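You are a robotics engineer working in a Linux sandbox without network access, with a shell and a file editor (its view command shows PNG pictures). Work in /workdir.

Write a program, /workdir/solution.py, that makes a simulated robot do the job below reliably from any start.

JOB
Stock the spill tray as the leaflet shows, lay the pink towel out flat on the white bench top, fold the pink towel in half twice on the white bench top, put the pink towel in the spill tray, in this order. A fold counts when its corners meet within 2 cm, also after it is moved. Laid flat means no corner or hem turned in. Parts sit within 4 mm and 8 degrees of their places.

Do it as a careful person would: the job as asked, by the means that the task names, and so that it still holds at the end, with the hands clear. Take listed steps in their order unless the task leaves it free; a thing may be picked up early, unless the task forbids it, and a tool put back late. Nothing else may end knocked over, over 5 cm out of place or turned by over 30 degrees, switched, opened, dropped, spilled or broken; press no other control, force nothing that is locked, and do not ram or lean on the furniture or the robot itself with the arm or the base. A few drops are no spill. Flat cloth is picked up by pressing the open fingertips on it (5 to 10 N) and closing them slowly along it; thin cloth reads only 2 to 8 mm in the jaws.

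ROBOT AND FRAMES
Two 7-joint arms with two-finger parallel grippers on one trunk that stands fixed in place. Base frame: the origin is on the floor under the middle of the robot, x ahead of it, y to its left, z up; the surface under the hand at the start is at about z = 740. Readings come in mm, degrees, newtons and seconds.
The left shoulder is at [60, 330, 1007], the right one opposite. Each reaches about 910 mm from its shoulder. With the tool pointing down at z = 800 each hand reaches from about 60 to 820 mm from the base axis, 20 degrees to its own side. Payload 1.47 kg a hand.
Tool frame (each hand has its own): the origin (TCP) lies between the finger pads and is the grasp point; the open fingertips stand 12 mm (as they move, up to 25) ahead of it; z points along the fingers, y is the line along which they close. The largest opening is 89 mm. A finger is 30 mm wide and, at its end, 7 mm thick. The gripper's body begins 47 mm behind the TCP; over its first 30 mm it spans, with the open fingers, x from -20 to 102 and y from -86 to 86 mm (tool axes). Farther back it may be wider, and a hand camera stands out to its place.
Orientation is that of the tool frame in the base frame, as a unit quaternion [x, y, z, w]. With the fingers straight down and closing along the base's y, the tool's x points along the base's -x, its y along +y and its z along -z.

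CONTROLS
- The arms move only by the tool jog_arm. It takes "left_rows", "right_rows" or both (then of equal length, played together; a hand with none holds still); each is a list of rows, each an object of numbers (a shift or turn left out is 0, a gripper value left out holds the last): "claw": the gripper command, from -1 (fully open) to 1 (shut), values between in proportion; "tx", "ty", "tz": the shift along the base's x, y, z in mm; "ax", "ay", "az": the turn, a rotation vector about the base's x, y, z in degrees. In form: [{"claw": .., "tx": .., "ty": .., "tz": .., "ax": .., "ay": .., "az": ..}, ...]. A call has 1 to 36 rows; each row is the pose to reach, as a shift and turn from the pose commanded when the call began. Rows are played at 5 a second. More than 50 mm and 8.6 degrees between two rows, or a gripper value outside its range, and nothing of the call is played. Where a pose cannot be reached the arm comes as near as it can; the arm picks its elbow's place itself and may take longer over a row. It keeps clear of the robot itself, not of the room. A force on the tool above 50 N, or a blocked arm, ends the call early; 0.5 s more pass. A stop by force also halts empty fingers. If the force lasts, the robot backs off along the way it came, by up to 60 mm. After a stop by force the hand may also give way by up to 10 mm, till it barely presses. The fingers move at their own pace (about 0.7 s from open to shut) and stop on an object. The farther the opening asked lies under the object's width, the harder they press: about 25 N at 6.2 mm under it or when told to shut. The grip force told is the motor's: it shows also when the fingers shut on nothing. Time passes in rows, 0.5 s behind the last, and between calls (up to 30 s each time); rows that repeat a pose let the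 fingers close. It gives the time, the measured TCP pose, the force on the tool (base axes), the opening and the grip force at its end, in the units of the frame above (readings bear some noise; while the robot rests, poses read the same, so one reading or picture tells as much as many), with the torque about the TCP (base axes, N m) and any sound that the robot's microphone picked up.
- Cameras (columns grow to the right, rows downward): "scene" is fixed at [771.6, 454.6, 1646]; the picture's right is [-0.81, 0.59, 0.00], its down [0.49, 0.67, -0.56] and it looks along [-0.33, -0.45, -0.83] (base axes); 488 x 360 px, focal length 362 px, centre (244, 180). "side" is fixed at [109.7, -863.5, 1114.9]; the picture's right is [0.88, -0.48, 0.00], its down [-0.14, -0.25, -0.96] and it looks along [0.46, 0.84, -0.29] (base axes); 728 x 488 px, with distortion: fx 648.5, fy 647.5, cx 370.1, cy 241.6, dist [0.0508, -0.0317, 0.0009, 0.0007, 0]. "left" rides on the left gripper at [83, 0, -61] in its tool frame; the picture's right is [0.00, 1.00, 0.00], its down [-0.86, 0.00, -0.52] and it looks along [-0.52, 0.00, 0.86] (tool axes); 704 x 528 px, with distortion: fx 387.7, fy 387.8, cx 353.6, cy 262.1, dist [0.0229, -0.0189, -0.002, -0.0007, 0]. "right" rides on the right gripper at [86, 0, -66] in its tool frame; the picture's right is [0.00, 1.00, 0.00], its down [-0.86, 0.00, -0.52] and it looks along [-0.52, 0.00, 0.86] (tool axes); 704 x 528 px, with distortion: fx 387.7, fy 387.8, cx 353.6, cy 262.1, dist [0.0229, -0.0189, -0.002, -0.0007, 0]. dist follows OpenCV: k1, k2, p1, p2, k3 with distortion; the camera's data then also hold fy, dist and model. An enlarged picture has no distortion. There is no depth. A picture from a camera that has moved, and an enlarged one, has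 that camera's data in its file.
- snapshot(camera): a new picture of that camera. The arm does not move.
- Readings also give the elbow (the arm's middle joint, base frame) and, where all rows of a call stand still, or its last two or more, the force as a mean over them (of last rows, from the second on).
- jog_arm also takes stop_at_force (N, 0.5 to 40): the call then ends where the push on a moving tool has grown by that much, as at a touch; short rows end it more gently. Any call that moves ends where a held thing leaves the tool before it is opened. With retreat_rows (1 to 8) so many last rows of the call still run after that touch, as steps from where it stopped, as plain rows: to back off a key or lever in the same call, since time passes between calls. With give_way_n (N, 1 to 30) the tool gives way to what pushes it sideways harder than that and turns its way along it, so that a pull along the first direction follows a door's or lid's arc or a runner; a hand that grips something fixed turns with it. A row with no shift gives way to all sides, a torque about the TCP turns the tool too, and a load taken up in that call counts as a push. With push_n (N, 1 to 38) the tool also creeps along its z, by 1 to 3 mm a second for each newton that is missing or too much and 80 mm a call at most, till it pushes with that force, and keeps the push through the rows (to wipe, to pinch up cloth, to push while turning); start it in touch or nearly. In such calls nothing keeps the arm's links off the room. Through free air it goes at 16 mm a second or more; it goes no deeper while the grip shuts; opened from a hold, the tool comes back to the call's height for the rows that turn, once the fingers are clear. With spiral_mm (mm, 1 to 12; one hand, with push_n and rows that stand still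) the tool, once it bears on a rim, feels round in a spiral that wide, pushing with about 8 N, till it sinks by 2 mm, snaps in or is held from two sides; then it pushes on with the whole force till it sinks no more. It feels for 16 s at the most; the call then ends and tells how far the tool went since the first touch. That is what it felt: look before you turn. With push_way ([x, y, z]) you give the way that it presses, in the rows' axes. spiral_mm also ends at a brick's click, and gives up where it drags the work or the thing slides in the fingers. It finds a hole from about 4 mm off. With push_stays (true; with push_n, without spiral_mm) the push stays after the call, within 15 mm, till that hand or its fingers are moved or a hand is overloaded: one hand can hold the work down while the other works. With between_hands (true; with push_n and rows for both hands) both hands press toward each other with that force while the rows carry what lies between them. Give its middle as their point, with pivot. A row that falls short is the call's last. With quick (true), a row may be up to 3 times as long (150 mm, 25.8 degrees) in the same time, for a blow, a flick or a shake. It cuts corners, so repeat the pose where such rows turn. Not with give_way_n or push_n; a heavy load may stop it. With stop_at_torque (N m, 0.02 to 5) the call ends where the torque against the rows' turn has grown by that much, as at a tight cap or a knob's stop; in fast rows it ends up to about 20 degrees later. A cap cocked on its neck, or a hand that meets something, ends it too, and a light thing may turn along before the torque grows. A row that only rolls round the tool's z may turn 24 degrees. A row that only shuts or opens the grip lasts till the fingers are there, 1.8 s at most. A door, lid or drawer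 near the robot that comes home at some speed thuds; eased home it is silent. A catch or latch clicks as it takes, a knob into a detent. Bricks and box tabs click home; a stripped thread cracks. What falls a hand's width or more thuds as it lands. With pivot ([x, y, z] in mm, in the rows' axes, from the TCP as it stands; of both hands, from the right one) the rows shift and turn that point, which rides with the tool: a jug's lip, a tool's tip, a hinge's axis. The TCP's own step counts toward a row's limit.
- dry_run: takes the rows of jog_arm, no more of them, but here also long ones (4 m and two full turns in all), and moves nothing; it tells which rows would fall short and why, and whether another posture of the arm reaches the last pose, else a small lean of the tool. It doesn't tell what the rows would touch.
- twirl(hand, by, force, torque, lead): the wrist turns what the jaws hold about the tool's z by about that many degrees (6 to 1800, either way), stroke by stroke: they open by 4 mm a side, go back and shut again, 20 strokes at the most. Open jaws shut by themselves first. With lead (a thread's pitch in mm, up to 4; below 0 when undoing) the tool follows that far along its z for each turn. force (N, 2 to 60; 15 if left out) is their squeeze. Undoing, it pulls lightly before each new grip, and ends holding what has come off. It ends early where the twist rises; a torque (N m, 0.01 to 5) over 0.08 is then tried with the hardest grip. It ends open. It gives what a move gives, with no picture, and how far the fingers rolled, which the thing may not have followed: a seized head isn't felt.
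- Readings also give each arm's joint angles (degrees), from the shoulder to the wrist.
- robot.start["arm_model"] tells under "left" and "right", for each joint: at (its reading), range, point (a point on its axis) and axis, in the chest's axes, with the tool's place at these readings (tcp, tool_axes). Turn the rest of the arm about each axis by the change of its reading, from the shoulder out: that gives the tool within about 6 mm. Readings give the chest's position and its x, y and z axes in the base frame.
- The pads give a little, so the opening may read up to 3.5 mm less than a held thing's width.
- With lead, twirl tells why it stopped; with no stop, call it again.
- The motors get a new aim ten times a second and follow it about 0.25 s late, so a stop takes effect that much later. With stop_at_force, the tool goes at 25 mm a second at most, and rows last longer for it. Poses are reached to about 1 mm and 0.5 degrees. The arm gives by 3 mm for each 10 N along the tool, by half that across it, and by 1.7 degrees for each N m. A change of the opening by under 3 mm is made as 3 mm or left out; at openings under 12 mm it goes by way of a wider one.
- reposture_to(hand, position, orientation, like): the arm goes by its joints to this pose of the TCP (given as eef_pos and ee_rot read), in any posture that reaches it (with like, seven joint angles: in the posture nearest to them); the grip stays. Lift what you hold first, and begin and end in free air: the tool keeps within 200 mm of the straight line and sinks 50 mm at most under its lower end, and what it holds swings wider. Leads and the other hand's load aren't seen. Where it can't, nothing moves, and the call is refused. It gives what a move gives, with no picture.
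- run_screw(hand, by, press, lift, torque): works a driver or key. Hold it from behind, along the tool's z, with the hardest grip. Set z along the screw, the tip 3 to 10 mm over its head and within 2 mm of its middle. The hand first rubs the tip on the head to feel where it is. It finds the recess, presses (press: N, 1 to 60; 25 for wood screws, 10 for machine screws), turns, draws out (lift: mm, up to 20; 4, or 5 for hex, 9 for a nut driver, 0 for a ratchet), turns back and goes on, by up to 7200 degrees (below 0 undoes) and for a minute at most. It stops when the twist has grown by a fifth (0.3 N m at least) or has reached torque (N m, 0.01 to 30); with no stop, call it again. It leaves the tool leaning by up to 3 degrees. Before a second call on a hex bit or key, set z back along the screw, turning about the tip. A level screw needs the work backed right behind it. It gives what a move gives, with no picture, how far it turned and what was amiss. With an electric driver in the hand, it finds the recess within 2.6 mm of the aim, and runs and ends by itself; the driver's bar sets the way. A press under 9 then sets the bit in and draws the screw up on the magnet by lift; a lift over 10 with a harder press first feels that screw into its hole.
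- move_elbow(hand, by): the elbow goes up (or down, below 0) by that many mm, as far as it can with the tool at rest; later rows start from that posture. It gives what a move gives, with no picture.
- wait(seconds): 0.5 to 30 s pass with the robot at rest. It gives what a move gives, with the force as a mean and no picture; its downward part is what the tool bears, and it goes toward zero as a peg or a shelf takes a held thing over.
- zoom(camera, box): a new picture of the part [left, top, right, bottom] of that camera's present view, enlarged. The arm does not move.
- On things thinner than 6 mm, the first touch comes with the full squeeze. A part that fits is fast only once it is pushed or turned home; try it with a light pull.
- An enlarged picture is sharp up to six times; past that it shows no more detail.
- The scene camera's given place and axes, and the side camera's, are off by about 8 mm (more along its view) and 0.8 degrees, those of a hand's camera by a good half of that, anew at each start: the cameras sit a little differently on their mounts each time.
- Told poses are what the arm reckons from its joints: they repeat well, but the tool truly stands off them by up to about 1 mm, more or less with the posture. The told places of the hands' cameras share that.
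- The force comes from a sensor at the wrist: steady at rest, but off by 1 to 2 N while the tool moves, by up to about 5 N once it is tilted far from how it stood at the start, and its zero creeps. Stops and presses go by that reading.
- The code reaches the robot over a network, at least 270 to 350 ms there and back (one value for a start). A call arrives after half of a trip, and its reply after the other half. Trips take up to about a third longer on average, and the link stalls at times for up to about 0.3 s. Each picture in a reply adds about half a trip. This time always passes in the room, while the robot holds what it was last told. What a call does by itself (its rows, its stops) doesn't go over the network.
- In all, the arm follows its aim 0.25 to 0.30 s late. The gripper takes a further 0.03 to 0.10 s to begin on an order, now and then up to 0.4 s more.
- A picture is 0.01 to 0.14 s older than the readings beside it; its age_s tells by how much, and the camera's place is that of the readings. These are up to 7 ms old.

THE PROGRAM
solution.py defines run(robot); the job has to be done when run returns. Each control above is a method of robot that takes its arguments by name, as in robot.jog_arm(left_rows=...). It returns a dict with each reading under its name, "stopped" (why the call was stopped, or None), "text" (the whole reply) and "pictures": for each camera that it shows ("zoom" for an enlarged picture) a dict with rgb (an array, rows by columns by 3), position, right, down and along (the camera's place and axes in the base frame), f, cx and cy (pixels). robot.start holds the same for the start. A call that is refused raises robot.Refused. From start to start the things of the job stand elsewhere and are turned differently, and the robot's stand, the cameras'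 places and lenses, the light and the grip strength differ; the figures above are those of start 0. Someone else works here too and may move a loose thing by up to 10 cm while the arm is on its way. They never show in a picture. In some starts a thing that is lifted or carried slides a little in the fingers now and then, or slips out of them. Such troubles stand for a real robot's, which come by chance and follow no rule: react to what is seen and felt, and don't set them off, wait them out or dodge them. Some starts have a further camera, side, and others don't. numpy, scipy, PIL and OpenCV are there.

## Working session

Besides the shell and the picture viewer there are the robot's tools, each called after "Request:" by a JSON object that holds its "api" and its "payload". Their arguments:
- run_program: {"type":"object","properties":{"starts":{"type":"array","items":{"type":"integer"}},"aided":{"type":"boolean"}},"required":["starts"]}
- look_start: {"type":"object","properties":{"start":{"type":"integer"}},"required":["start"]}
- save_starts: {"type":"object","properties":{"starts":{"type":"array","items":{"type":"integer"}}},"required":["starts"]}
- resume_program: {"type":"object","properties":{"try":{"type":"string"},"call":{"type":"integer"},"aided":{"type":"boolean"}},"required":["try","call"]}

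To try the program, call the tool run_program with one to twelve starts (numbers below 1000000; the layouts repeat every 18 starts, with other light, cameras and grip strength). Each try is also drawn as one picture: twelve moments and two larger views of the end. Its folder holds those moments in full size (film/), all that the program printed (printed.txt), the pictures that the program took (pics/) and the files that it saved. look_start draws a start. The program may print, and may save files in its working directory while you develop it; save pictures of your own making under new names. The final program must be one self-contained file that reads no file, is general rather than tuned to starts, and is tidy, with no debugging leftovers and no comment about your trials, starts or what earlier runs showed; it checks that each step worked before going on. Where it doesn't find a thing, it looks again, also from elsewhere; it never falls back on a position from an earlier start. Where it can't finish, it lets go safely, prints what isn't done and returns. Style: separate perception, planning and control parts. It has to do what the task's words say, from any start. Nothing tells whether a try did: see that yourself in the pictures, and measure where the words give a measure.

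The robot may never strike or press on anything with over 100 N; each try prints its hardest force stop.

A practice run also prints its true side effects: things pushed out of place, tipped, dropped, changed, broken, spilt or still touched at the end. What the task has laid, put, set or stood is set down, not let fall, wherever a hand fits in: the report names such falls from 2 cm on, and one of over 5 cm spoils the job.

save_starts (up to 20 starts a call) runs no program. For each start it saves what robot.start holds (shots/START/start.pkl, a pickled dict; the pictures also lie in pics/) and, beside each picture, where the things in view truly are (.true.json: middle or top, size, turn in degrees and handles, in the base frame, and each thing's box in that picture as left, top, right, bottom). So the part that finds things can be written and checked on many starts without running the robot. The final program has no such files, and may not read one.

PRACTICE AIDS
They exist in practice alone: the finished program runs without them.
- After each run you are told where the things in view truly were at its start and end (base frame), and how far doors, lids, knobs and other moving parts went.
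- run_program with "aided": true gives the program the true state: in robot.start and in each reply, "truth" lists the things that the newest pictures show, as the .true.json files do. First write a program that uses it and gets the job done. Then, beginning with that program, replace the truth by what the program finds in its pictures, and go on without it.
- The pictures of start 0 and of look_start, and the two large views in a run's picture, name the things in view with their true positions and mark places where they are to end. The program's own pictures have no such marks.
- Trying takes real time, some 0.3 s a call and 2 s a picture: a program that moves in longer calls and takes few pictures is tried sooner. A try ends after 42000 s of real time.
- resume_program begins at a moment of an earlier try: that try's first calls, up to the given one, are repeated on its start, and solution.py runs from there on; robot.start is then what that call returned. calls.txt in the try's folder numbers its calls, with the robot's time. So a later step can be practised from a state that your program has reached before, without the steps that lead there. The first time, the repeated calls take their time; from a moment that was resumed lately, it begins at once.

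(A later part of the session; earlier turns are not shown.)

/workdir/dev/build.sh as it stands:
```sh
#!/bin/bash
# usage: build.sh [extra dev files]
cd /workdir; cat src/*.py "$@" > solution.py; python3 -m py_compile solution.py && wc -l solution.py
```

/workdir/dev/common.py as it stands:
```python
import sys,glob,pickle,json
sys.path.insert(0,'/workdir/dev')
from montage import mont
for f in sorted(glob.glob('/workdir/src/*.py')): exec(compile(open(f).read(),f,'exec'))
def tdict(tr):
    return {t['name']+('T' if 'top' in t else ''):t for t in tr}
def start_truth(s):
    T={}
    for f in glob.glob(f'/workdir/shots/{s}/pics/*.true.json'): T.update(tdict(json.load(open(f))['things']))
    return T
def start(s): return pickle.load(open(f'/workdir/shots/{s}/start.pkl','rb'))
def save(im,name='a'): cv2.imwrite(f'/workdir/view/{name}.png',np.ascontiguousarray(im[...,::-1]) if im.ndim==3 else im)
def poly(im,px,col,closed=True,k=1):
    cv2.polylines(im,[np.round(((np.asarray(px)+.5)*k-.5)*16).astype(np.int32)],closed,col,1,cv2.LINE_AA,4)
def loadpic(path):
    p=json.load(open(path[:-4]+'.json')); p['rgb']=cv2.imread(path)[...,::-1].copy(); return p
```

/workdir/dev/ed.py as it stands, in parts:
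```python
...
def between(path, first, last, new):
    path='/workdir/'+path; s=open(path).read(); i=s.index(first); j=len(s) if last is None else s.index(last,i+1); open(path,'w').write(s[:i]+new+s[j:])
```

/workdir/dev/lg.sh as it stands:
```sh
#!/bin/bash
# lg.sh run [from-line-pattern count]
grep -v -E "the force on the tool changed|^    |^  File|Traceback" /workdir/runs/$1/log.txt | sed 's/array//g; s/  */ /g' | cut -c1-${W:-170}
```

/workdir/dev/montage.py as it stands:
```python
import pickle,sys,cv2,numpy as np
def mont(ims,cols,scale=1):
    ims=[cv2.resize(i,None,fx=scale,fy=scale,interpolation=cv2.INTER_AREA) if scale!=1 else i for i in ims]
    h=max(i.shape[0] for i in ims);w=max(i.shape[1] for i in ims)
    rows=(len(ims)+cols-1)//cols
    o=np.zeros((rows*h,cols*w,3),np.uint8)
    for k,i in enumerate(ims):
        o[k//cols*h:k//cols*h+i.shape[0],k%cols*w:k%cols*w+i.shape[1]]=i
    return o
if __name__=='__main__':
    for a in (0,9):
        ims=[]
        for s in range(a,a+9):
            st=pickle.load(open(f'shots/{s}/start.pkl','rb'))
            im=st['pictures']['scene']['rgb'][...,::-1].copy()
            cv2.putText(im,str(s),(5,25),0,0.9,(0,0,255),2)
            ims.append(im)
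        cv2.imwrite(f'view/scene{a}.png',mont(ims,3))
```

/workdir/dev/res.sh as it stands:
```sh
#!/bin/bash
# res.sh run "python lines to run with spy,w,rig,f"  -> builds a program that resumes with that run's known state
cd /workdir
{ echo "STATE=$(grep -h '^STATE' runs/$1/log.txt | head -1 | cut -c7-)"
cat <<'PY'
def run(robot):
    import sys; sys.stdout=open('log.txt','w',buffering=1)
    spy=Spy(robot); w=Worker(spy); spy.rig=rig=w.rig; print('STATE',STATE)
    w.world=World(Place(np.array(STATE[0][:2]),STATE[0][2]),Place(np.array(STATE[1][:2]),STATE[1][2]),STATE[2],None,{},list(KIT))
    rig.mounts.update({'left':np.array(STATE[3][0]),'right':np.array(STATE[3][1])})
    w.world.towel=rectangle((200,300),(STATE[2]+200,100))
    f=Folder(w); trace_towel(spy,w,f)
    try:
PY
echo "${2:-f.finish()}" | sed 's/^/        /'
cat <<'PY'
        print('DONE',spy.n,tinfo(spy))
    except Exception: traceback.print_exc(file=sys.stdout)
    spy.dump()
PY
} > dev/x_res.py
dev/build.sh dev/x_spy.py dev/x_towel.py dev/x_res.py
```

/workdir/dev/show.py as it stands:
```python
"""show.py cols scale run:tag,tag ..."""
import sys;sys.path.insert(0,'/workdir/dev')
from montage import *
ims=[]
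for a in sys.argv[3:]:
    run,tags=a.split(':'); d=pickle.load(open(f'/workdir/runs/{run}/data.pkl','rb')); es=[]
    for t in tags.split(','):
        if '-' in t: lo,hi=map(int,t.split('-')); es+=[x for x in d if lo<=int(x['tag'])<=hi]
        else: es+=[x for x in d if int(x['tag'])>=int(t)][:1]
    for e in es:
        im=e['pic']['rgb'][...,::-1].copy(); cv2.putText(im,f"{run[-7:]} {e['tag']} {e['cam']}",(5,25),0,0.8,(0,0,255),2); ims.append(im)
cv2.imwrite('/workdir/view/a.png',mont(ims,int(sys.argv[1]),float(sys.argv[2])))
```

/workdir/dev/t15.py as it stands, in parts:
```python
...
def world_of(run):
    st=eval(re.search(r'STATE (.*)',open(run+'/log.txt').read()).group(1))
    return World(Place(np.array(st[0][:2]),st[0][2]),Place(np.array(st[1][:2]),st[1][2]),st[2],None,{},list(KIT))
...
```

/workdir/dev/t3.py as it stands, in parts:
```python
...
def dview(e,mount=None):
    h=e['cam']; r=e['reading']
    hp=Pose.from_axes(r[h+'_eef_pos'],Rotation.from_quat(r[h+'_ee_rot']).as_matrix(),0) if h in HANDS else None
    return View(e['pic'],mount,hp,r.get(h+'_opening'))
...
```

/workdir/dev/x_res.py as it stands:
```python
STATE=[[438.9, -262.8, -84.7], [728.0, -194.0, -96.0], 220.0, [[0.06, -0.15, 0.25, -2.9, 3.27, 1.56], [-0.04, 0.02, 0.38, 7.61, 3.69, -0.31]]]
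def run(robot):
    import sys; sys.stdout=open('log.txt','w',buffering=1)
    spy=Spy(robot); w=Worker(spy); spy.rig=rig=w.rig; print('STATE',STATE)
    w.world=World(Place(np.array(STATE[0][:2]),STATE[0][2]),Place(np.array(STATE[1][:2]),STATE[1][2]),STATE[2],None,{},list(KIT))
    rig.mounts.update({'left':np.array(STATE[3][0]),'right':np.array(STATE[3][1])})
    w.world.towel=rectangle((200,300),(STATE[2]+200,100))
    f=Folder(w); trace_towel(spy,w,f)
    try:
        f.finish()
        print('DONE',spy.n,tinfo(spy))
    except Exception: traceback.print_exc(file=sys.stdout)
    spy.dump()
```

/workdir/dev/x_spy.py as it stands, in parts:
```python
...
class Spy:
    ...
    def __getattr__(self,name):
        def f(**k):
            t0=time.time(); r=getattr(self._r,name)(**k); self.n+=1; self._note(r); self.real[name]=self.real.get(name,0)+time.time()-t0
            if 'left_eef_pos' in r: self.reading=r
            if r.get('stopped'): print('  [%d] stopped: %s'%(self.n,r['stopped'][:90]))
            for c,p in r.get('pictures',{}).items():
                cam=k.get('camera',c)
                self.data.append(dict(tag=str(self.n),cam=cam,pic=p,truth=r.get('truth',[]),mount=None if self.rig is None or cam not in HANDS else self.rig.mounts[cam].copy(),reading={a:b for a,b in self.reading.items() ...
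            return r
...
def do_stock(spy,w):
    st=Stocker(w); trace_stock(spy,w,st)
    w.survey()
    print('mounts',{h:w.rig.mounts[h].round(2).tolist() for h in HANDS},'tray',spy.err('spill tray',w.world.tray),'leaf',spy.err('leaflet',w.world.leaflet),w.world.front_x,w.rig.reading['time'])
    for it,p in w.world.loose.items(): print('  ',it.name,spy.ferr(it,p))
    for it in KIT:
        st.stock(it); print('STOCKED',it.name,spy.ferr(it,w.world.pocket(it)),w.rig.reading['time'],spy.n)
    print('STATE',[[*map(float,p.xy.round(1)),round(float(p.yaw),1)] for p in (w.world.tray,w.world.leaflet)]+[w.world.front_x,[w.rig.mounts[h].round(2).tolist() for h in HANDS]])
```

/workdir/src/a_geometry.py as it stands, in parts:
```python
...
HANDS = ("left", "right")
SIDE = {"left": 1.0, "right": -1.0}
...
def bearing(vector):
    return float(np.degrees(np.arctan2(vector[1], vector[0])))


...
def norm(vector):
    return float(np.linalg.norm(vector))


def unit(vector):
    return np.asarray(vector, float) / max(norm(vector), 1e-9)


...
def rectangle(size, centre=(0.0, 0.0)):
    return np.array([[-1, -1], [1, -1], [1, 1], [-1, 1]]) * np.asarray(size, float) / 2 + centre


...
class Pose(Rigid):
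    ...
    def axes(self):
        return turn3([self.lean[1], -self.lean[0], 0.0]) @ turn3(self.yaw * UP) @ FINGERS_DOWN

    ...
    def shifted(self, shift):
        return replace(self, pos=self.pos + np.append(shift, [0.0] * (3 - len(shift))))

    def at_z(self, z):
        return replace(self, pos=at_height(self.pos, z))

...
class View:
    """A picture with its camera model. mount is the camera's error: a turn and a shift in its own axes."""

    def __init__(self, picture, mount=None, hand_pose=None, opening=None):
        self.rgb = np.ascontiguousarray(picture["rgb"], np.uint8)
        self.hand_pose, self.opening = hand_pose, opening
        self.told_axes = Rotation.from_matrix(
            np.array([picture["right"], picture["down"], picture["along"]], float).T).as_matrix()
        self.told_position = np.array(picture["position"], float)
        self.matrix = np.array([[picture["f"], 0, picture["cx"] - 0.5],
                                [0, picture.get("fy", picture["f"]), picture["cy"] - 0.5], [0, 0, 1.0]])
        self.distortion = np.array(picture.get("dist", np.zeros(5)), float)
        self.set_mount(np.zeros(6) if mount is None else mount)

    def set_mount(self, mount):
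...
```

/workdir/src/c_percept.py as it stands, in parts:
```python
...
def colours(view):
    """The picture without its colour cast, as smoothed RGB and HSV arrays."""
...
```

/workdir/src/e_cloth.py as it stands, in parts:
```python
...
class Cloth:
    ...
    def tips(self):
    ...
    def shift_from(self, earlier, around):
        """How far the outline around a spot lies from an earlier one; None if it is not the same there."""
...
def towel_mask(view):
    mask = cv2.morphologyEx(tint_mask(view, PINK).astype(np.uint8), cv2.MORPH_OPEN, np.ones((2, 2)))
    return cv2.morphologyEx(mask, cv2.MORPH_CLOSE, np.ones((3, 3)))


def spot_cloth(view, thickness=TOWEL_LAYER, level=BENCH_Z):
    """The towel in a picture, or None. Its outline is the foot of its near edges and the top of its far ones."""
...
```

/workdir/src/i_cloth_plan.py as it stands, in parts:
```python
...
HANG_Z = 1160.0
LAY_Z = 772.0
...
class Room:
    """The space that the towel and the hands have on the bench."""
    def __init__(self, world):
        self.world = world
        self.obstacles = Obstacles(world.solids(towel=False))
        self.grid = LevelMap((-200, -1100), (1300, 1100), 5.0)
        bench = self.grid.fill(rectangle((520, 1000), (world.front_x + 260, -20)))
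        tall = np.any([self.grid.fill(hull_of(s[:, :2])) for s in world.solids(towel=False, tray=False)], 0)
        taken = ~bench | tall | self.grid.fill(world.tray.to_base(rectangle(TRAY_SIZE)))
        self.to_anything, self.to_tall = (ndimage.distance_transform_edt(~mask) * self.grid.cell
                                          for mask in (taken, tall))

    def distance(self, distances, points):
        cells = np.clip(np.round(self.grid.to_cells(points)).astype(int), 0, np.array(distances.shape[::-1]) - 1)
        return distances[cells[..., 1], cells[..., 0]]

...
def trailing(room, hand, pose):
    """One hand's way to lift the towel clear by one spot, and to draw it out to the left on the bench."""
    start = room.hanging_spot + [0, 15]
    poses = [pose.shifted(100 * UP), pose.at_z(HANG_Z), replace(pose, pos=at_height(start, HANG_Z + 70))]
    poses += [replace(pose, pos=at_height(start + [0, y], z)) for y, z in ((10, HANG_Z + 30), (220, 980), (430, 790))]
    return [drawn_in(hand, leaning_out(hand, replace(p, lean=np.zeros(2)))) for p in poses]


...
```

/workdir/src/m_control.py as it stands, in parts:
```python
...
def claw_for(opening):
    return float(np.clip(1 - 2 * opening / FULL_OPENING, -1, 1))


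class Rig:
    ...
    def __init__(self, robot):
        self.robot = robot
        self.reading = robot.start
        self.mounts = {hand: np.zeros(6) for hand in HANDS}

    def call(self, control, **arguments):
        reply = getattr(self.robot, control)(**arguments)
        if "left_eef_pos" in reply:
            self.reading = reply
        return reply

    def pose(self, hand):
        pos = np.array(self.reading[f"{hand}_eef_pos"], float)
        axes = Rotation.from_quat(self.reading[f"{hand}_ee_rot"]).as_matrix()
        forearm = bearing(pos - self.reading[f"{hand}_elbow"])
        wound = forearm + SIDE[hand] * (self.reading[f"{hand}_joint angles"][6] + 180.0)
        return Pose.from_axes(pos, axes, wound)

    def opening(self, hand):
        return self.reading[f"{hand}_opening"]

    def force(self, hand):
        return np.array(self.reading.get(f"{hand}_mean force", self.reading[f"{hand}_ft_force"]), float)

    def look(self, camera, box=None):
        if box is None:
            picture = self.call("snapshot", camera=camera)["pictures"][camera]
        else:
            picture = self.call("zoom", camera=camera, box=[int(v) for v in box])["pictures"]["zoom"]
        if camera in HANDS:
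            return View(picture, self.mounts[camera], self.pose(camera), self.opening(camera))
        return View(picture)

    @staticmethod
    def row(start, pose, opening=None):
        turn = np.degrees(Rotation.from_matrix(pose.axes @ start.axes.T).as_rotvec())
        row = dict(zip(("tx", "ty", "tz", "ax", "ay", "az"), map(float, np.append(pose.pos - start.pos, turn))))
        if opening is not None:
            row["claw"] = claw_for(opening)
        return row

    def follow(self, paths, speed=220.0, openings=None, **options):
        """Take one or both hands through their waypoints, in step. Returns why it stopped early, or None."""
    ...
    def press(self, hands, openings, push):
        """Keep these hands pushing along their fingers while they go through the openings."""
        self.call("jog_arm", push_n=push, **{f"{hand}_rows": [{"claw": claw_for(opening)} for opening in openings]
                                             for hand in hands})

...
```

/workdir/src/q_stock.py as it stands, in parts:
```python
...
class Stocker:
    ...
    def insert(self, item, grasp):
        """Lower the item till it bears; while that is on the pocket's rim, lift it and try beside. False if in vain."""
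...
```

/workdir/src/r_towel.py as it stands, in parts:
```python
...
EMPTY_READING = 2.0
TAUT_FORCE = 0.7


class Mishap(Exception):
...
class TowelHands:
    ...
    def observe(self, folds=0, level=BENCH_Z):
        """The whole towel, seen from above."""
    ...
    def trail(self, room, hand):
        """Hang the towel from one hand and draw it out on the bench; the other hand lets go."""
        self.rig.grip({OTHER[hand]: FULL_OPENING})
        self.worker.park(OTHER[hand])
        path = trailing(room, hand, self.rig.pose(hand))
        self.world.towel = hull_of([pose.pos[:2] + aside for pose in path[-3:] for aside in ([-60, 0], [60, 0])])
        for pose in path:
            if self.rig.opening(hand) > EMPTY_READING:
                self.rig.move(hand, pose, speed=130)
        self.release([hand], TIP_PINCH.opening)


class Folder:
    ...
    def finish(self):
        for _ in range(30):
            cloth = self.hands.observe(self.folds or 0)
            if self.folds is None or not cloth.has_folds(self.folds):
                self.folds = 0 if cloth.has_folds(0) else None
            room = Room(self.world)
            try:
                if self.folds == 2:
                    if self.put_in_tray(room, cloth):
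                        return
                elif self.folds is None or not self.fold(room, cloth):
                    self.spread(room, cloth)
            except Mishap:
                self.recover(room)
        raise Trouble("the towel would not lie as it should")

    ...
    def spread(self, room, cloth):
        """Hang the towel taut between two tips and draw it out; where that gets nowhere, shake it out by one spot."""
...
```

Request:
{"api": "resume_program", "payload": {"try": "027_start17", "call": 217, "aided": true}}

```text
start 17: the program ran to its end; ended at 1230 s after 364 calls; force stops 0; side effects: none; picture: runs/028_start17/film.png
truly, at the start (base frame, mm): spill tray middle [438.0, -263.0, 756.0], turned -85.0 degrees; disinfectant bottle middle [719.0, 172.0, 796.0], turned 117.0 degrees; absorbent shaker middle [451.0, 370.0, 785.0], turned 145.0 degrees; glove pack middle [488.0, 143.0, 782.0], turned -14.0 degrees; waste bag roll middle [466.0, 234.0, 787.0], turned -75.0 degrees; wipe pack middle [340.0, 345.0, 777.0], turned -148.0 degrees; pink towel middle [379.0, 37.0, 760.0], its own corners [[403.0, 72.0, 743.0], [453.0, -55.0, 743.0], [284.0, -71.0, 743.0], [380.0, 94.0, 794.0]], 30% lying open; white bench top top [578.0, -80.0, 740.0], turned -90.0 degrees; spill tray top [404.0, -267.0, 744.0], turned -85.0 degrees; leaflet middle [728.0, -194.0, 873.0], turned -97.0 degrees
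truly, at the end (base frame, mm): spill tray middle [438.0, -263.0, 756.0], turned -85.0 degrees; disinfectant bottle middle [527.0, -158.0, 800.0], turned -28.0 degrees; absorbent shaker middle [533.0, -212.0, 789.0], turned -14.0 degrees; glove pack middle [537.0, -263.0, 786.0], turned -85.0 degrees; waste bag roll middle [540.0, -304.0, 791.0], turned 126.0 degrees; wipe pack middle [546.0, -351.0, 781.0], turned 5.0 degrees; pink towel middle [426.0, 320.0, 753.0], its own corners [[467.0, 368.0, 756.0], [475.0, 150.0, 749.0], [420.0, 139.0, 744.0], [510.0, 369.0, 771.0]], 36% lying open; white bench top top [578.0, -80.0, 740.0], turned -90.0 degrees; spill tray top [404.0, -267.0, 744.0], turned -85.0 degrees; reagent jar cap middle [848.0, 530.0, 837.0], turned -75.0 degrees; reagent jar middle [848.0, 530.0, 791.0], turned -75.0 degrees
```

```bash
cd /workdir && W=230 dev/lg.sh 028_start17 | sed 's/np.float64//g' | head -70
```

```text
STATE [[438.9, -262.8, -84.7], [728.0, -194.0, -96.0], 220.0, [[0.06, -0.15, 0.25, -2.9, 3.27, 1.56], [-0.04, 0.02, 0.38, 7.61, 3.69, -0.31]]]
 [5 t429] observe f0 cover 0.31 mid [370 36] ang -6 sides [175 170 213 125] mis [201 30 43] | open 0.30 top 797 z[0, 0, 0, 51] d01,12,23,30,02,13 [136, 169, 190, 31, 186, 165]
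 [9] press {'l': (6.4, (768.0), (5.88))}
 [18 t467] shake_out False
 [21 t473] observe f0 cover 0.38 mid [429 243] ang -3 sides [444 24 455 29] mis [252 104 24] | open 0.38 top 775 z[0, 27, 11, 19] d01,12,23,30,02,13 [193, 265, 346, 122, 457, 85]
 [25] press {'l': (3.6, (768.9), (5.8))}
 [34 t510] shake_out False
 [37 t514] observe f0 cover 0.48 mid [412 249] ang 3 sides [421 26 359 210] mis [250 50 87] | open 0.49 top 799 z[6, 7, 1, 26] d01,12,23,30,02,13 [217, 209, 349, 268, 83, 422]
 [41] press {'l': (4.4, (767.8), (5.01))}
 [50 t546] shake_out False
 [53 t551] observe f0 cover 0.39 mid [443 231] ang 9 sides [448 17 374 168] mis [259 41 95] | open 0.40 top 772 z[1, 12, 12, 0] d01,12,23,30,02,13 [209, 270, 369, 165, 458, 101]
 [58] take FAILED {'left': '2@12', 'right': '3@18'} {'left': ([424., 466., 883.]), 'right': ([373., 127., 884.])}
 [58 t562] recover 
 [63 t573] observe f0 cover 0.39 mid [442 230] ang 9 sides [451 13 372 168] mis [263 42 93] | open 0.40 top 772 z[1, 12, 12, 0] d01,12,23,30,02,13 [209, 270, 369, 165, 458, 101]
 [68] take FAILED {'left': '2@13', 'right': '3@18'} {'left': ([423., 465., 883.]), 'right': ([374., 126., 884.])}
 [68 t581] recover 
 [73 t591] observe f0 cover 0.39 mid [442 230] ang 10 sides [455 9 373 168] mis [267 42 90] | open 0.40 top 772 z[1, 12, 12, 0] d01,12,23,30,02,13 [209, 270, 369, 165, 458, 101]
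 [77] press {'l': (6.4, (770.9), (4.74))}
 [86 t629] shake_out True
 [91 t636] observe f0 cover 0.38 mid [413 274] ang -8 sides [251 189 338 104] mis [172 51 80] | open 0.36 top 779 z[18, 3, 2, 26] d01,12,23,30,02,13 [212, 240, 140, 263, 338, 102]
 [96] take FAILED {'left': '0@20', 'right': '3@38'} {'left': ([467., 425., 884.]), 'right': ([351., 204., 885.])}
 [96 t646] recover 
 [102 t659] observe f0 cover 0.38 mid [414 275] ang -8 sides [252 186 339 102] mis [174 50 80] | open 0.36 top 779 z[18, 3, 2, 26] d01,12,23,30,02,13 [212, 240, 140, 263, 338, 102]
 [107] take FAILED {'left': '0@20', 'right': '2@18'} {'left': ([466., 426., 883.]), 'right': ([490., 112., 885.])}
 [107 t666] recover 
 [112 t677] observe f0 cover 0.38 mid [413 275] ang 5 sides [306 105 338 104] mis [172 66 52] | open 0.36 top 779 z[18, 3, 2, 26] d01,12,23,30,02,13 [212, 240, 140, 263, 338, 102]
 [116] press {'l': (6.8, (771.4), (4.87))}
 [125 t714] shake_out True
 [128 t718] observe f0 cover 0.36 mid [385 246] ang -3 sides [353 71 341 125] mis [205 49 38] | open 0.34 top 790 z[0, 0, 1, 4] d01,12,23,30,02,13 [315, 91, 121, 231, 351, 115]
 [133] take FAILED {'left': '0@19', 'right': '1@50'} {'left': ([443., 432., 883.]), 'right': ([325., 104., 884.])}
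 [133 t727] recover 
 [138 t736] observe f0 cover 0.36 mid [386 245] ang -3 sides [354 74 340 123] mis [202 48 45] | open 0.34 top 790 z[0, 0, 1, 4] d01,12,23,30,02,13 [315, 91, 121, 231, 351, 115]
 [143] take FAILED {'left': '0@19', 'right': '2@14'} {'left': ([443., 431., 883.]), 'right': ([428., 98., 883.])}
 [143 t745] recover 
 [148 t756] observe f0 cover 0.36 mid [386 245] ang -3 sides [354 73 341 122] mis [203 49 45] | open 0.34 top 790 z[0, 0, 1, 4] d01,12,23,30,02,13 [315, 91, 121, 231, 351, 115]
 [152] press {'l': (5.2, (772.8), (4.82))}
 [161 t794] shake_out True
 [166 t801] observe f0 cover 0.31 mid [394 272] ang 6 sides [284 56 282 125] mis [220 56 30] | open 0.30 top 786 z[4, 0, 6, 20] d01,12,23,30,02,13 [119, 14, 251, 117, 133, 237]
 [171] take FAILED {'left': '3@88', 'right': '1@44'} {'left': ([347., 380., 883.]), 'right': ([435., 143., 884.])}
 [171 t809] recover 
 [176 t819] observe f0 cover 0.31 mid [394 272] ang 7 sides [285 54 281 129] mis [222 57 31] | open 0.30 top 786 z[4, 0, 6, 20] d01,12,23,30,02,13 [119, 14, 251, 117, 133, 237]
 [181] take FAILED {'left': '3@74', 'right': '1@56'} {'left': ([373., 416., 883.]), 'right': ([337., 162., 884.])}
 [181 t829] recover 
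 [186 t840] observe f0 cover 0.31 mid [394 272] ang 6 sides [283 57 282 127] mis [219 56 33] | open 0.30 top 786 z[4, 0, 6, 20] d01,12,23,30,02,13 [119, 14, 251, 117, 133, 237]
 [190] press {'l': (0.0, (772.2), (4.05))}
 [192 t857] recover 
 [195 t861] observe f0 cover 0.32 mid [394 269] ang 5 sides [282 59 283 130] mis [217 54 36] | open 0.30 top 786 z[4, 0, 6, 15] d01,12,23,30,02,13 [123, 16, 252, 113, 139, 236]
 [199] press {'l': (0.0, (772.6), (3.82))}
 [201 t878] recover 
 [204 t882] observe f0 cover 0.32 mid [393 267] ang 5 sides [284 58 281 131] mis [218 56 36] | open 0.31 top 787 z[4, 0, 5, 16] d01,12,23,30,02,13 [125, 17, 253, 111, 142, 236]
 [208] press {'l': (5.6, (776.9), (4.13))}
 [217 t916] shake_out True
 [222 t924] observe f0 cover 0.33 mid [379 314] ang -35 sides [247 154 134 205] mis [242 43 98] | open 0.30 top 792 z[39, 8, 6, 0] d01,12,23,30,02,13 [207, 84, 190, 66, 156, 217]
 [227] take FAILED {'left': '0@78', 'right': '1@19'} {'left': ([369., 434., 884.]), 'right': ([335., 169., 883.])}
 [227 t932] recover 
 [232 t941] observe f0 cover 0.33 mid [380 315] ang -34 sides [248 151 136 206] mis [240 43 100] | open 0.30 top 792 z[39, 8, 6, 0] d01,12,23,30,02,13 [207, 84, 190, 66, 156, 217]
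 [237] take FAILED {'left': '0@79', 'right': '1@19'} {'left': ([370., 435., 884.]), 'right': ([335., 170., 884.])}
 [237 t949] recover 
 [242 t960] observe f0 cover 0.33 mid [379 315] ang -34 sides [251 150 135 206] mis [241 44 99] | open 0.30 top 792 z[39, 8, 6, 0] d01,12,23,30,02,13 [207, 84, 190, 66, 156, 217]
 [246] press {'l': (0.0, (773.6), (4.12))}
 [248 t976] recover 
 [251 t980] observe f0 cover 0.34 mid [380 313] ang -34 sides [248 153 138 202] mis [238 42 103] | open 0.31 top 793 z[38, 9, 4, 0] d01,12,23,30,02,13 [210, 84, 191, 65, 158, 219]
 [255] press {'l': (6.4, (780.8), (5.23))}
 [264 t1020] shake_out True
 [267 t1024] observe f0 cover 0.48 mid [385 192] ang -21 sides [451 42 437 26] mis [250 155 5] | open 0.46 top 773 z[20, 7, 3, 0] d01,12,23,30,02,13 [313, 239, 363, 102, 453, 211]
 [272] take FAILED {'left': '0@16', 'right': '1@17'} {'left': ([436., 413., 883.]), 'right': ([479., 115., 884.])}
 [272 t1032] recover 
 [277 t1044] observe f0 cover 0.48 mid [384 194] ang -21 sides [456 34 442 27] mis [249 156 3] | open 0.46 top 773 z[20, 7, 3, 0] d01,12,23,30,02,13 [313, 239, 363, 102, 453, 211]
 [281] take FAILED {'left': '0@16', 'right': '2@18'} {'left': ([436., 416., 883.]), 'right': ([281., 16., 884.])}
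 [281 t1051] recover 
```

```bash
cd /workdir && python3 dev/show.py 4 0.55 028_start17:21,37,53,57,58,91,128,267
```

```text
(no output)
```

View /workdir/view/a.png

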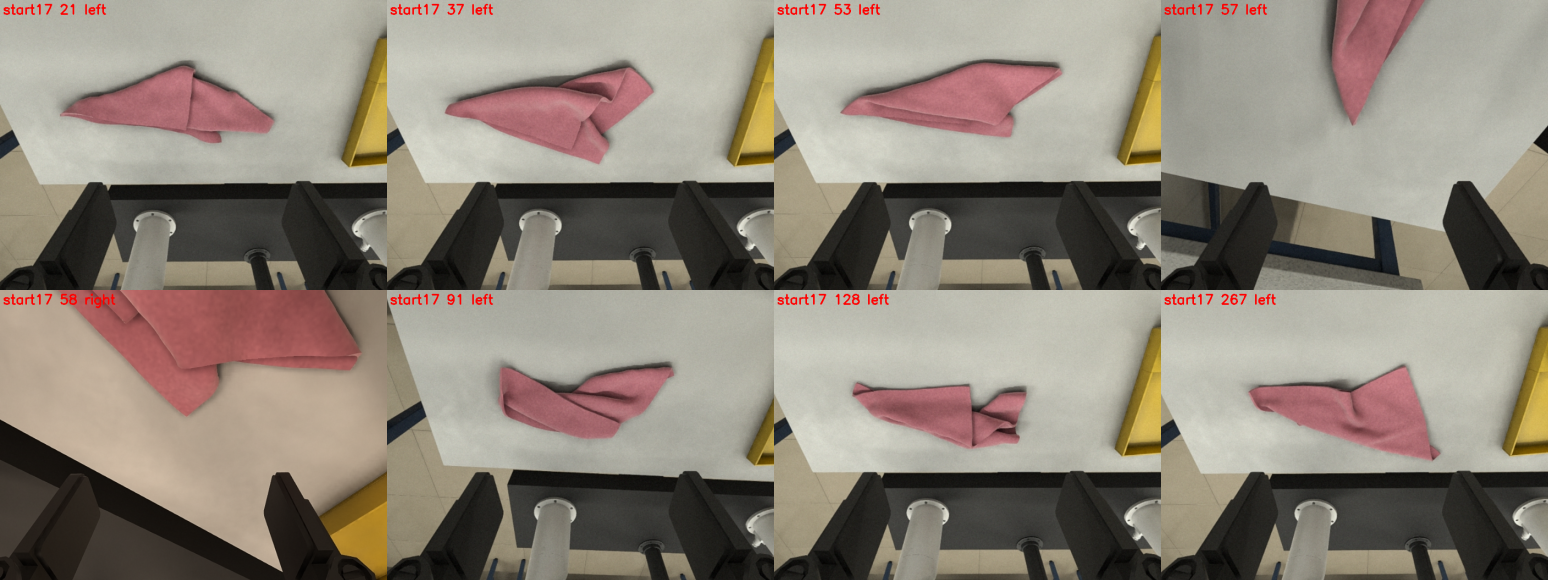

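```bash
cd /workdir && cat > dev/t16.py <<'EOF'
exec(open('/workdir/dev/t15.py').read().split("if __name__=='__main__':\n  for")[0])
def bench_col(v):
    s=v.rgb[::4,::4].reshape(-1,3).astype(float); b=s[s.min(1)>np.percentile(s.min(1),70)]; m=np.median(b,0); return m
for run in ['027_start17','027_start2','027_start9','027_start14','028_start17']:
    d=pickle.load(open(f'runs/{run}/data.pkl','rb'))
    for cam in HANDS:
        cs=np.array([bench_col(dview(e,e['mount'])) for e in d if e['cam']==cam]); r=cs/cs.mean(1,keepdims=True)
        print(run,cam,len(cs),'mean',(100*r.mean(0)).round(),'sd',(100*r.std(0)).round(1),'level',cs.mean(1).min().round(),cs.mean(1).max().round())
d=pickle.load(open('runs/028_start17/data.pkl','rb')); E={e['tag']:e for e in d}
for t in ('53','57','58'):
    v=dview(E[t],E[t]['mount']); h=colours(v)[1]; print(t,bench_col(v),[h[y,x].round(2) for y,x in ((50,380),(200,340),(300,340),(150,600))],towel_mask(v).mean())
EOF
python3 dev/t16.py
```

```text
027_start17 left 15 mean [102. 102.  96.] sd [0.5 0.2 0.5] level 165.0 196.0
027_start17 right 33 mean [113. 101.  86.] sd [2.3 0.8 3.1] level 126.0 183.0
027_start2 left 17 mean [103. 100.  97.] sd [0.6 0.1 0.7] level 170.0 205.0
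027_start2 right 34 mean [105.  99.  96.] sd [0.5 0.3 0.6] level 167.0 205.0
027_start9 left 10 mean [102. 100.  98.] sd [0.4 0.2 0.5] level 195.0 232.0
027_start9 right 34 mean [100. 100. 100.] sd [2.7 0.8 2. ] level 159.0 217.0
027_start14 left 12 mean [ 96. 100. 104.] sd [0.4 0.2 0.5] level 169.0 201.0
027_start14 right 30 mean [100. 100. 100.] sd [0.3 0.2 0.3] level 163.0 206.0
028_start17 left 51 mean [102. 102.  96.] sd [0.2 0.1 0.2] level 167.0 204.0
028_start17 right 15 mean [111. 100.  88.] sd [0.1 0.1 0.2] level 160.0 187.0
53 [195. 195. 183.] [array([81.95,  0.01,  0.72], dtype=float32), array([347.53,   0.38,   0.69], dtype=float32), array([111.07,   0.01,   0.73], dtype=float32), array([8.25, 0.01, 0.76], dtype=float32)] 0.08042516787190082
57 [179. 179. 169.] [array([347.98,   0.39,   0.58], dtype=float32), array([349.  ,   0.37,   0.6 ], dtype=float32), array([133.03,   0.  ,   0.69], dtype=float32), array([168.26,   0.01,   0.68], dtype=float32)] 0.055666752754820935
58 [190. 171. 150.] [array([1.58, 0.47, 0.63], dtype=float32), array([1.59, 0.43, 0.73], dtype=float32), array([32.07,  0.21,  0.71], dtype=float32), array([30.31,  0.21,  0.65], dtype=float32)] 0.0
```

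```bash
cd /workdir && python3 - <<'EOF'
import sys; sys.path.insert(0,'/workdir/dev'); from ed import *
between('src/c_percept.py','def colours(view):','        view.hsv = cv2.cvtColor(view.balanced / 255, cv2.COLOR_RGB2HSV)\n','''def white_of(rgb):
    """A camera's colour cast, from a picture that shows much of the white bench."""
    some = np.asarray(rgb, np.float32)[::4, ::4].reshape(-1, 3)
    some = some[some.max(1) <= max(250, np.median(some.max(1)))]
    whites = some[some.min(1) >= np.percentile(some.min(1), 70)]
    return np.median(whites / whites.mean(1, keepdims=True), 0)


def colours(view):
    """The picture without its colour cast, as smoothed RGB and HSV arrays."""
    if not hasattr(view, "balanced"):
        view.balanced = cv2.GaussianBlur(view.rgb / view.white, (0, 0), 0.8)
        view.hsv = cv2.cvtColor(view.balanced / 255, cv2.COLOR_RGB2HSV)
''')
EOF
sed -n 1,28p src/c_percept.py; cat dev/ed.py; grep -n "def dview" -A6 dev/t3.py
```

```text
# ======================================================================================
# Perception: colours and edges
# ======================================================================================

def white_of(rgb):
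    """A camera's colour cast, from a picture that shows much of the white bench."""
    some = np.asarray(rgb, np.float32)[::4, ::4].reshape(-1, 3)
    some = some[some.max(1) <= max(250, np.median(some.max(1)))]
    whites = some[some.min(1) >= np.percentile(some.min(1), 70)]
    return np.median(whites / whites.mean(1, keepdims=True), 0)


def colours(view):
    """The picture without its colour cast, as smoothed RGB and HSV arrays."""
    if not hasattr(view, "balanced"):
        view.balanced = cv2.GaussianBlur(view.rgb / view.white, (0, 0), 0.8)
        view.hsv = cv2.cvtColor(view.balanced / 255, cv2.COLOR_RGB2HSV)
        view.hsv = cv2.cvtColor(view.balanced / 255, cv2.COLOR_RGB2HSV)
    return view.balanced, view.hsv


def tint_mask(view, tint):
    hue, saturation, value = cv2.split(colours(view)[1])
    return (np.abs(wrap(hue - tint.hue)) < tint.spread) & (saturation > tint.least_saturation) & (value > 0.14)


def tint_strength(view, tint):
def sub(path, old, new):
    path='/workdir/'+path; s=open(path).read(); assert s.count(old)==1,(path,old[:60],s.count(old)); open(path,'w').write(s.replace(old,new))
def between(path, first, last, new):
    path='/workdir/'+path; s=open(path).read(); i=s.index(first); j=len(s) if last is None else s.index(last,i+1); open(path,'w').write(s[:i]+new+s[j:])
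4:def dview(e,mount=None):
5-    h=e['cam']; r=e['reading']
6-    hp=Pose.from_axes(r[h+'_eef_pos'],Rotation.from_quat(r[h+'_ee_rot']).as_matrix(),0) if h in HANDS else None
7-    return View(e['pic'],mount,hp,r.get(h+'_opening'))
8-if __name__=='__main__':
9-  for s in range(18):
10-    T=start_truth(s); t=T['spill tray']; t0=time.process_time()
```

```bash
cd /workdir && sed -i '19d' src/c_percept.py && python3 - <<'EOF'
import sys; sys.path.insert(0,'/workdir/dev'); from ed import *
sub('src/a_geometry.py','''    """A picture with its camera model. mount is the camera's error: a turn and a shift in its own axes."""

    def __init__(self, picture, mount=None, hand_pose=None, opening=None):
        self.rgb = np.ascontiguousarray(picture["rgb"], np.uint8)
        self.hand_pose, self.opening = hand_pose, opening
''','''    """A picture with its camera's model. white is how that camera sees white, and mount is its error:
    a turn and a shift in its own axes."""

    def __init__(self, picture, white, mount=None, hand_pose=None, opening=None):
        self.rgb = np.ascontiguousarray(picture["rgb"], np.uint8)
        self.white, self.hand_pose, self.opening = white, hand_pose, opening
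''')
between('src/m_control.py','    def look(self, camera, box=None):','    @staticmethod\n    def row','''    def look(self, camera):
        picture = self.call("snapshot", camera=camera)["pictures"][camera]
        white = self.whites.setdefault(camera, white_of(picture["rgb"]))
        if camera in HANDS:
            return View(picture, white, self.mounts[camera], self.pose(camera), self.opening(camera))
        return View(picture, white)

''')
sub('src/m_control.py','''        self.mounts = {hand: np.zeros(6) for hand in HANDS}
''','''        self.mounts = {hand: np.zeros(6) for hand in HANDS}
        self.whites = {}
''')
sub('dev/t3.py',"View(e['pic'],mount,hp,r.get(h+'_opening'))","View(e['pic'],e.get('white') if e.get('white') is not None else white_of(e['pic']['rgb']),mount,hp,r.get(h+'_opening'))")
sub('dev/x_spy.py',"truth=r.get('truth',[]),","truth=r.get('truth',[]),white=None if self.rig is None else self.rig.whites.get(cam),")
sub('dev/res.sh',"    w.world.towel=rect","    rig.whites.update({h:np.float32(x) for h,x in zip(HANDS,STATE[4])} if len(STATE)>4 else {})\n    w.world.towel=rect")
sub('dev/x_spy.py',"[w.rig.mounts[h].round(2).tolist() for h in HANDS]])","[w.rig.mounts[h].round(2).tolist() for h in HANDS],[[round(float(x),3) for x in w.rig.whites[h]] for h in HANDS]])")
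EOF
cat > dev/t17.py <<'EOF'
exec(open('/workdir/dev/t15.py').read().split("if __name__=='__main__':\n  for")[0])
run='runs/028_start17'; d=pickle.load(open(run+'/data.pkl','rb')); E={e['tag']:e for e in d}; W=world_of(run); room=Room(W)
cl=lambda t,*a:spot_cloth(dview(E[t],E[t]['mount']),*a)
for t in ('21','37','53','267'):
    c=cl(t); C=np.array(tdict(E[t]['truth'])['pink towel']['own_corners'])
    wh=lambda p:'%d@%d'%(np.linalg.norm(C[:,:2]-p[:2],axis=1).argmin(),np.linalg.norm(C[:,:2]-p[:2],axis=1).min())
    T=c.tips(); print(t,[(wh(p.xy),p.xy.round().tolist(),round(bearing(p.inward)),round(p.doubt,1),float(room.distance(room.to_anything,p.xy))) for p in T])
for a,b,p in (('53','57',[424,466]),('53','58',[373,127]),('91','95',[467,425]),('91','96',[351,204])):
    print(cl(b).shift_from(cl(a),np.array(p)))
EOF
python3 dev/t17.py
```

```text
21 [('2@4', [418.0, 495.0], -76, 3.6, 0.0), ('3@10', [348.0, 147.0], 52, 2.2, 135.0), ('0@24', [375.0, 40.0], 38, 4.7, 160.0), ('1@123', [517.0, 218.0], 154, 10.0, 230.0)]
37 [('3@17', [420.0, 497.0], -79, 2.6, 0.0), ('2@1', [284.0, 163.0], 21, 0.8, 70.0), ('2@59', [338.0, 140.0], 96, 10.0, 125.0), ('1@1', [464.0, 59.0], 88, 1.9, 191.049731745428), ('1@70', [513.0, 112.0], 168, 8.1, 163.78339354159198)]
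53 [('2@6', [420.0, 483.0], -73, 3.4, 0.0), ('3@1', [359.0, 114.0], 40, 1.1, 145.0), ('0@1', [500.0, 26.0], 98, 2.6, 152.0690632574555)]
267 [('0@10', [446.0, 429.0], -121, 4.1, 55.0), ('0@44', [407.0, 419.0], -41, 6.9, 65.0), ('2@9', [275.0, 1.0], 72, 6.8, 60.0), ('1@1', [496.0, 109.0], 161, 2.0, 181.1767093199344)]
[2. 1.]
[0. 0.]
[4. 3.]
[ 4. -1.]
```

```bash
cd /workdir && python3 - <<'EOF'
import sys; sys.path.insert(0,'/workdir/dev'); from ed import *
p='src/i_cloth_plan.py'
sub(p,'rectangle((520, 1000), (world.front_x + 260, -20))','rectangle((520, 1000), (world.front_x + 260, 0))')
sub(p,'((10, HANG_Z + 30), (220, 980), (430, 790))','((5, HANG_Z + 30), (195, 985), (390, 790), (405, LAY_Z))')
sub(p,'start = room.hanging_spot + [0, 15]','start = room.hanging_spot')
sub('src/r_towel.py','for pose in path[-3:] for aside','for pose in path[-4:] for aside')
sub('src/r_towel.py','for _ in range(30):','for _ in range(MOST_GOES):')
sub('src/r_towel.py','TAUT_FORCE = 0.7\n','TAUT_FORCE = 0.7\nMOST_GOES = 30\n')
EOF
dev/res.sh 027_start17 'globals()["MOST_GOES"]=9; f.finish()'
```

```text
2308 solution.py
```

Request:
{"api": "resume_program", "payload": {"try": "027_start17", "call": 217, "aided": true}}

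```text
start 17: the program ran to its end; ended at 914 s after 190 calls; force stops 0; side effects: none; picture: runs/029_start17/film.png
truly, at the start (base frame, mm): spill tray middle [438.0, -263.0, 756.0], turned -85.0 degrees; disinfectant bottle middle [719.0, 172.0, 796.0], turned 117.0 degrees; absorbent shaker middle [451.0, 370.0, 785.0], turned 145.0 degrees; glove pack middle [488.0, 143.0, 782.0], turned -14.0 degrees; waste bag roll middle [466.0, 234.0, 787.0], turned -75.0 degrees; wipe pack middle [340.0, 345.0, 777.0], turned -148.0 degrees; pink towel middle [379.0, 37.0, 760.0], its own corners [[403.0, 72.0, 743.0], [453.0, -55.0, 743.0], [284.0, -71.0, 743.0], [380.0, 94.0, 794.0]], 30% lying open; white bench top top [578.0, -80.0, 740.0], turned -90.0 degrees; spill tray top [404.0, -267.0, 744.0], turned -85.0 degrees; leaflet middle [728.0, -194.0, 873.0], turned -97.0 degrees
truly, at the end (base frame, mm): spill tray middle [438.0, -263.0, 756.0], turned -85.0 degrees; disinfectant bottle middle [527.0, -158.0, 800.0], turned -28.0 degrees; absorbent shaker middle [533.0, -212.0, 789.0], turned -14.0 degrees; glove pack middle [537.0, -263.0, 786.0], turned -85.0 degrees; waste bag roll middle [540.0, -304.0, 791.0], turned 126.0 degrees; wipe pack middle [546.0, -351.0, 781.0], turned 5.0 degrees; pink towel middle [402.0, 170.0, 744.0], its own corners [[508.0, -34.0, 744.0], [554.0, 341.0, 743.0], [286.0, 367.0, 754.0], [239.0, 7.0, 744.0]], 96% lying open; white bench top top [578.0, -80.0, 740.0], turned -90.0 degrees; spill tray top [404.0, -267.0, 744.0], turned -85.0 degrees
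```

```bash
cd /workdir && cat > dev/tl.sh <<'EOF'
#!/bin/bash
# tl.sh run : the towel part of a log
sed -n '/^STATE/,$p' /workdir/runs/$1/log.txt | grep -v -E "^STATE|^TOWEL|the force on the tool changed|^    |Traceback|recover *$" | sed 's/array//g; s/np.float64//g; s/  */ /g; s/d01,12,23,30,02,13/d/; s/observe //; s/\.\]/]/g; s/\. / /g' | cut -c1-${W:-200}
EOF
chmod +x dev/tl.sh; dev/tl.sh 029_start17
```

```text
 [5 t429] f0 cover 0.31 mid [370 36] ang -6 sides [177 169 213 123] mis [199 30 44] | open 0.30 top 797 z[0, 0, 0, 51] d [136, 169, 190, 31, 186, 165]
 [9] press {'l': (4.8, (767.8), (5.39))}
 [19 t466] shake_out False
 [22 t473] f0 cover 0.44 mid [412 235] ang 5 sides [341 5 463 167] mis [271 93 120] | open 0.43 top 779 z[8, 17, 30, 0] d [199, 248, 287, 173, 446, 81]
 [29] take {'left': '2@12', 'right': '0@16'} {'l': ([1, -2], 4.4), 'r': ([3, 1], 4.0)}
 [44 t516] laying ('span', 442, 'side', 1.0, 'way', (90.0), 'drag', 276, 'end', ([517., 204]))
 [55 t539] f0 cover 0.60 mid [464 193] ang -12 sides [144 271 470 252] mis [232 33 25] | open 0.60 top 758 z[0, 4, 11, 4] d [352, 250, 372, 275, 473, 136]
 [62] take {'left': '2@13', 'right': '3@16'} {'l': ([2, -6], 7.2), 'r': ([0, 1], 5.2)}
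 [66 t570] laying ('span', 340, 'side', -1.0, 'way', (82.5), 'drag', 326, 'end', ([292., 184]))
 [75 t595] f0 cover 0.97 mid [415 165] ang -6 sides [379 276 365 272] mis [11 17 13] | open 0.95 top 757 z[0, 0, 13, 1] d [378, 265, 362, 272, 459, 455]
 [82] take {'left': '1@18', 'right': '0@17'} {'l': ([0, 0], 5.6), 'r': ([0, 1], 6.0)}
 [86 t626] laying ('span', 339, 'side', 1.0, 'way', (90.0), 'drag', 326, 'end', ([565., 276]))
 [95 t650] f0 cover 0.97 mid [442 277] ang 0 sides [368 271 379 271] mis [ 8 10 2] | open 0.96 top 752 z[7, 0, 1, 1] d [366, 270, 379, 271, 459, 460]
 [102] take {'left': '2@20', 'right': '3@16'} {'l': ([0, 1], 6.0), 'r': ([0, 1], 4.4)}
 [106 t680] laying ('span', 341, 'side', -1.0, 'way', (82.5), 'drag', 326, 'end', ([280., 184]))
 [115 t704] f0 cover 0.97 mid [404 169] ang -7 sides [377 279 368 271] mis [ 8 16 5] | open 0.96 top 756 z[1, 0, 13, 1] d [379, 268, 364, 271, 457, 460]
 [122] take {'left': '1@18', 'right': '0@17'} {'l': ([1, 1], 4.0), 'r': ([0, 2], 6.0)}
 [126 t737] laying ('span', 337, 'side', 1.0, 'way', (90.0), 'drag', 326, 'end', ([565., 276]))
 [135 t761] f0 cover 0.97 mid [439 274] ang 0 sides [368 270 379 270] mis [ 8 11 3] | open 0.96 top 755 z[11, 0, 1, 1] d [364, 270, 379, 270, 457, 460]
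 [142] take {'left': '2@20', 'right': '3@16'} {'l': ([0, 1], 4.8), 'r': ([0, 1], 4.4)}
 [146 t793] laying ('span', 342, 'side', -1.0, 'way', (82.5), 'drag', 326, 'end', ([280., 184]))
 [155 t816] f0 cover 0.96 mid [404 167] ang -7 sides [379 279 368 272] mis [ 8 18 10] | open 0.95 top 758 z[1, 0, 15, 1] d [378, 267, 363, 272, 458, 459]
 [162] take {'left': '1@18', 'right': '0@17'} {'l': ([1, -1], 4.0), 'r': ([1, 2], 4.8)}
 [166 t843] laying ('span', 339, 'side', 1.0, 'way', (90.0), 'drag', 326, 'end', ([565., 276]))
 [175 t868] f0 cover 0.96 mid [440 276] ang 0 sides [367 267 378 270] mis [ 9 11 1] | open 0.96 top 753 z[8, 1, 0, 1] d [363, 270, 379, 271, 458, 459]
 [182] take {'left': '2@20', 'right': '3@17'} {'l': ([0, 2], 4.8), 'r': ([0, 1], 4.8)}
 [186 t898] laying ('span', 343, 'side', -1.0, 'way', (82.5), 'drag', 326, 'end', ([280., 184]))
 File "solution.py", line 2305, in run
 File "solution.py", line 2131, in finish
<run_path>.Trouble: the towel would not lie as it should
REAL 1213 {'jog_arm': 1147, 'snapshot': 23, 'reposture_to': 38} 27 pics
```

```bash
cd /workdir && python3 - <<'EOF'
import pickle,cv2,sys,numpy as np
sys.path.insert(0,'dev'); from montage import mont
d=pickle.load(open('runs/029_start17/data.pkl','rb')); E={e['tag']:e for e in d}
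ims=[E[t]['pic']['rgb'][60:400,120:600,::-1].copy() for t in ('55','75','95','115')]+[cv2.resize(E[t]['pic']['rgb'][...,::-1],(480,340)) for t in ('99','100')]
cv2.imwrite('view/a.png',mont(ims,3,1.0))
EOF
```

```text
(no output)
```

View /workdir/view/a.png

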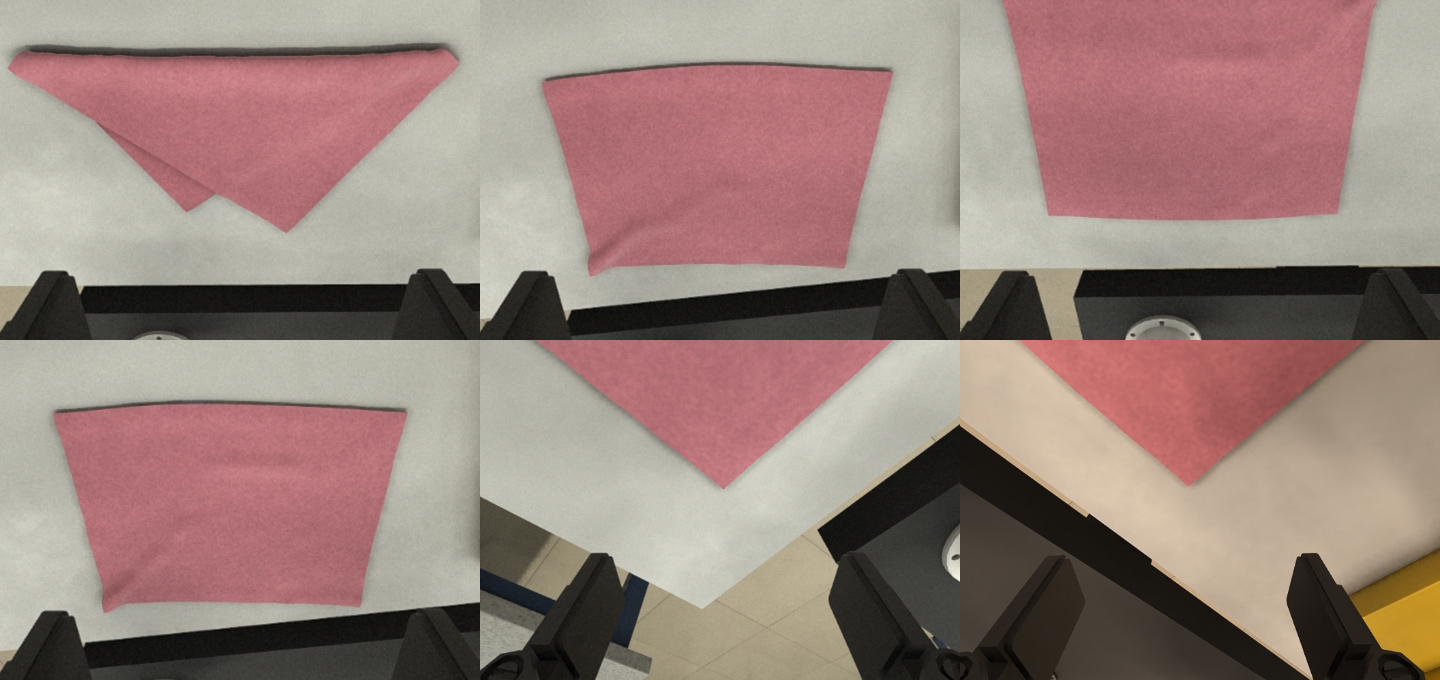

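```bash
cd /workdir && grep -n "" runs/029_start17/calls.txt | sed -n '216,219p;290,296p' | cut -c1-110; wc -l runs/029_start17/calls.txt; cat > /tmp/exp.py <<'EOF'
H=f.hands; R0=H.release
def rel(z,op,push=None,out=0):
    def r(hands,opening,onward=(0.,0.)):
        P={h:rig.pose(h) for h in HANDS}; d=unit(P['left'].pos-P['right'].pos)
        rig.follow({h:[P[h].at_z(z).shifted(SIDE[h]*out*d)]*2 for h in HANDS},60)
        os_=list(np.linspace(14,op,10))
        if push: rig.press(HANDS,[0,0]+os_,push)
        else: rig.call('jog_arm',**{h+'_rows':[{'claw':claw_for(o)} for o in os_] for h in HANDS})
        print('   rel',z,op,push,out,{h[0]:(rig.pose(h).pos[2],rig.force(h).round(1).tolist()) for h in HANDS})
        rig.follow({h:[rig.pose(h).shifted([0,0,dz]) for dz in (40,110)] for h in HANDS},100)
    return r
for v in [(772,70),(767,50),(768,50,3),(768,70,3),(772,50,None,6)]:
    c=H.observe(); H.release=rel(*v); f.covers=[]; f.spread(Room(w.world),c)
H.observe()
EOF
dev/res.sh 029_start17 "$(cat /tmp/exp.py)"
```

```text
216:216 422.6 s jog_arm
217:217 422.8 s snapshot
218:218 424.2 s jog_arm
219:219 427.4 s jog_arm
290:290 591.0 s jog_arm
291:291 595.2 s jog_arm
292:292 595.5 s snapshot
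293:293 597.5 s reposture_to
294:294 600.1 s reposture_to
295:295 602.7 s jog_arm
296:296 603.0 s snapshot
407 runs/029_start17/calls.txt
2321 solution.py
```

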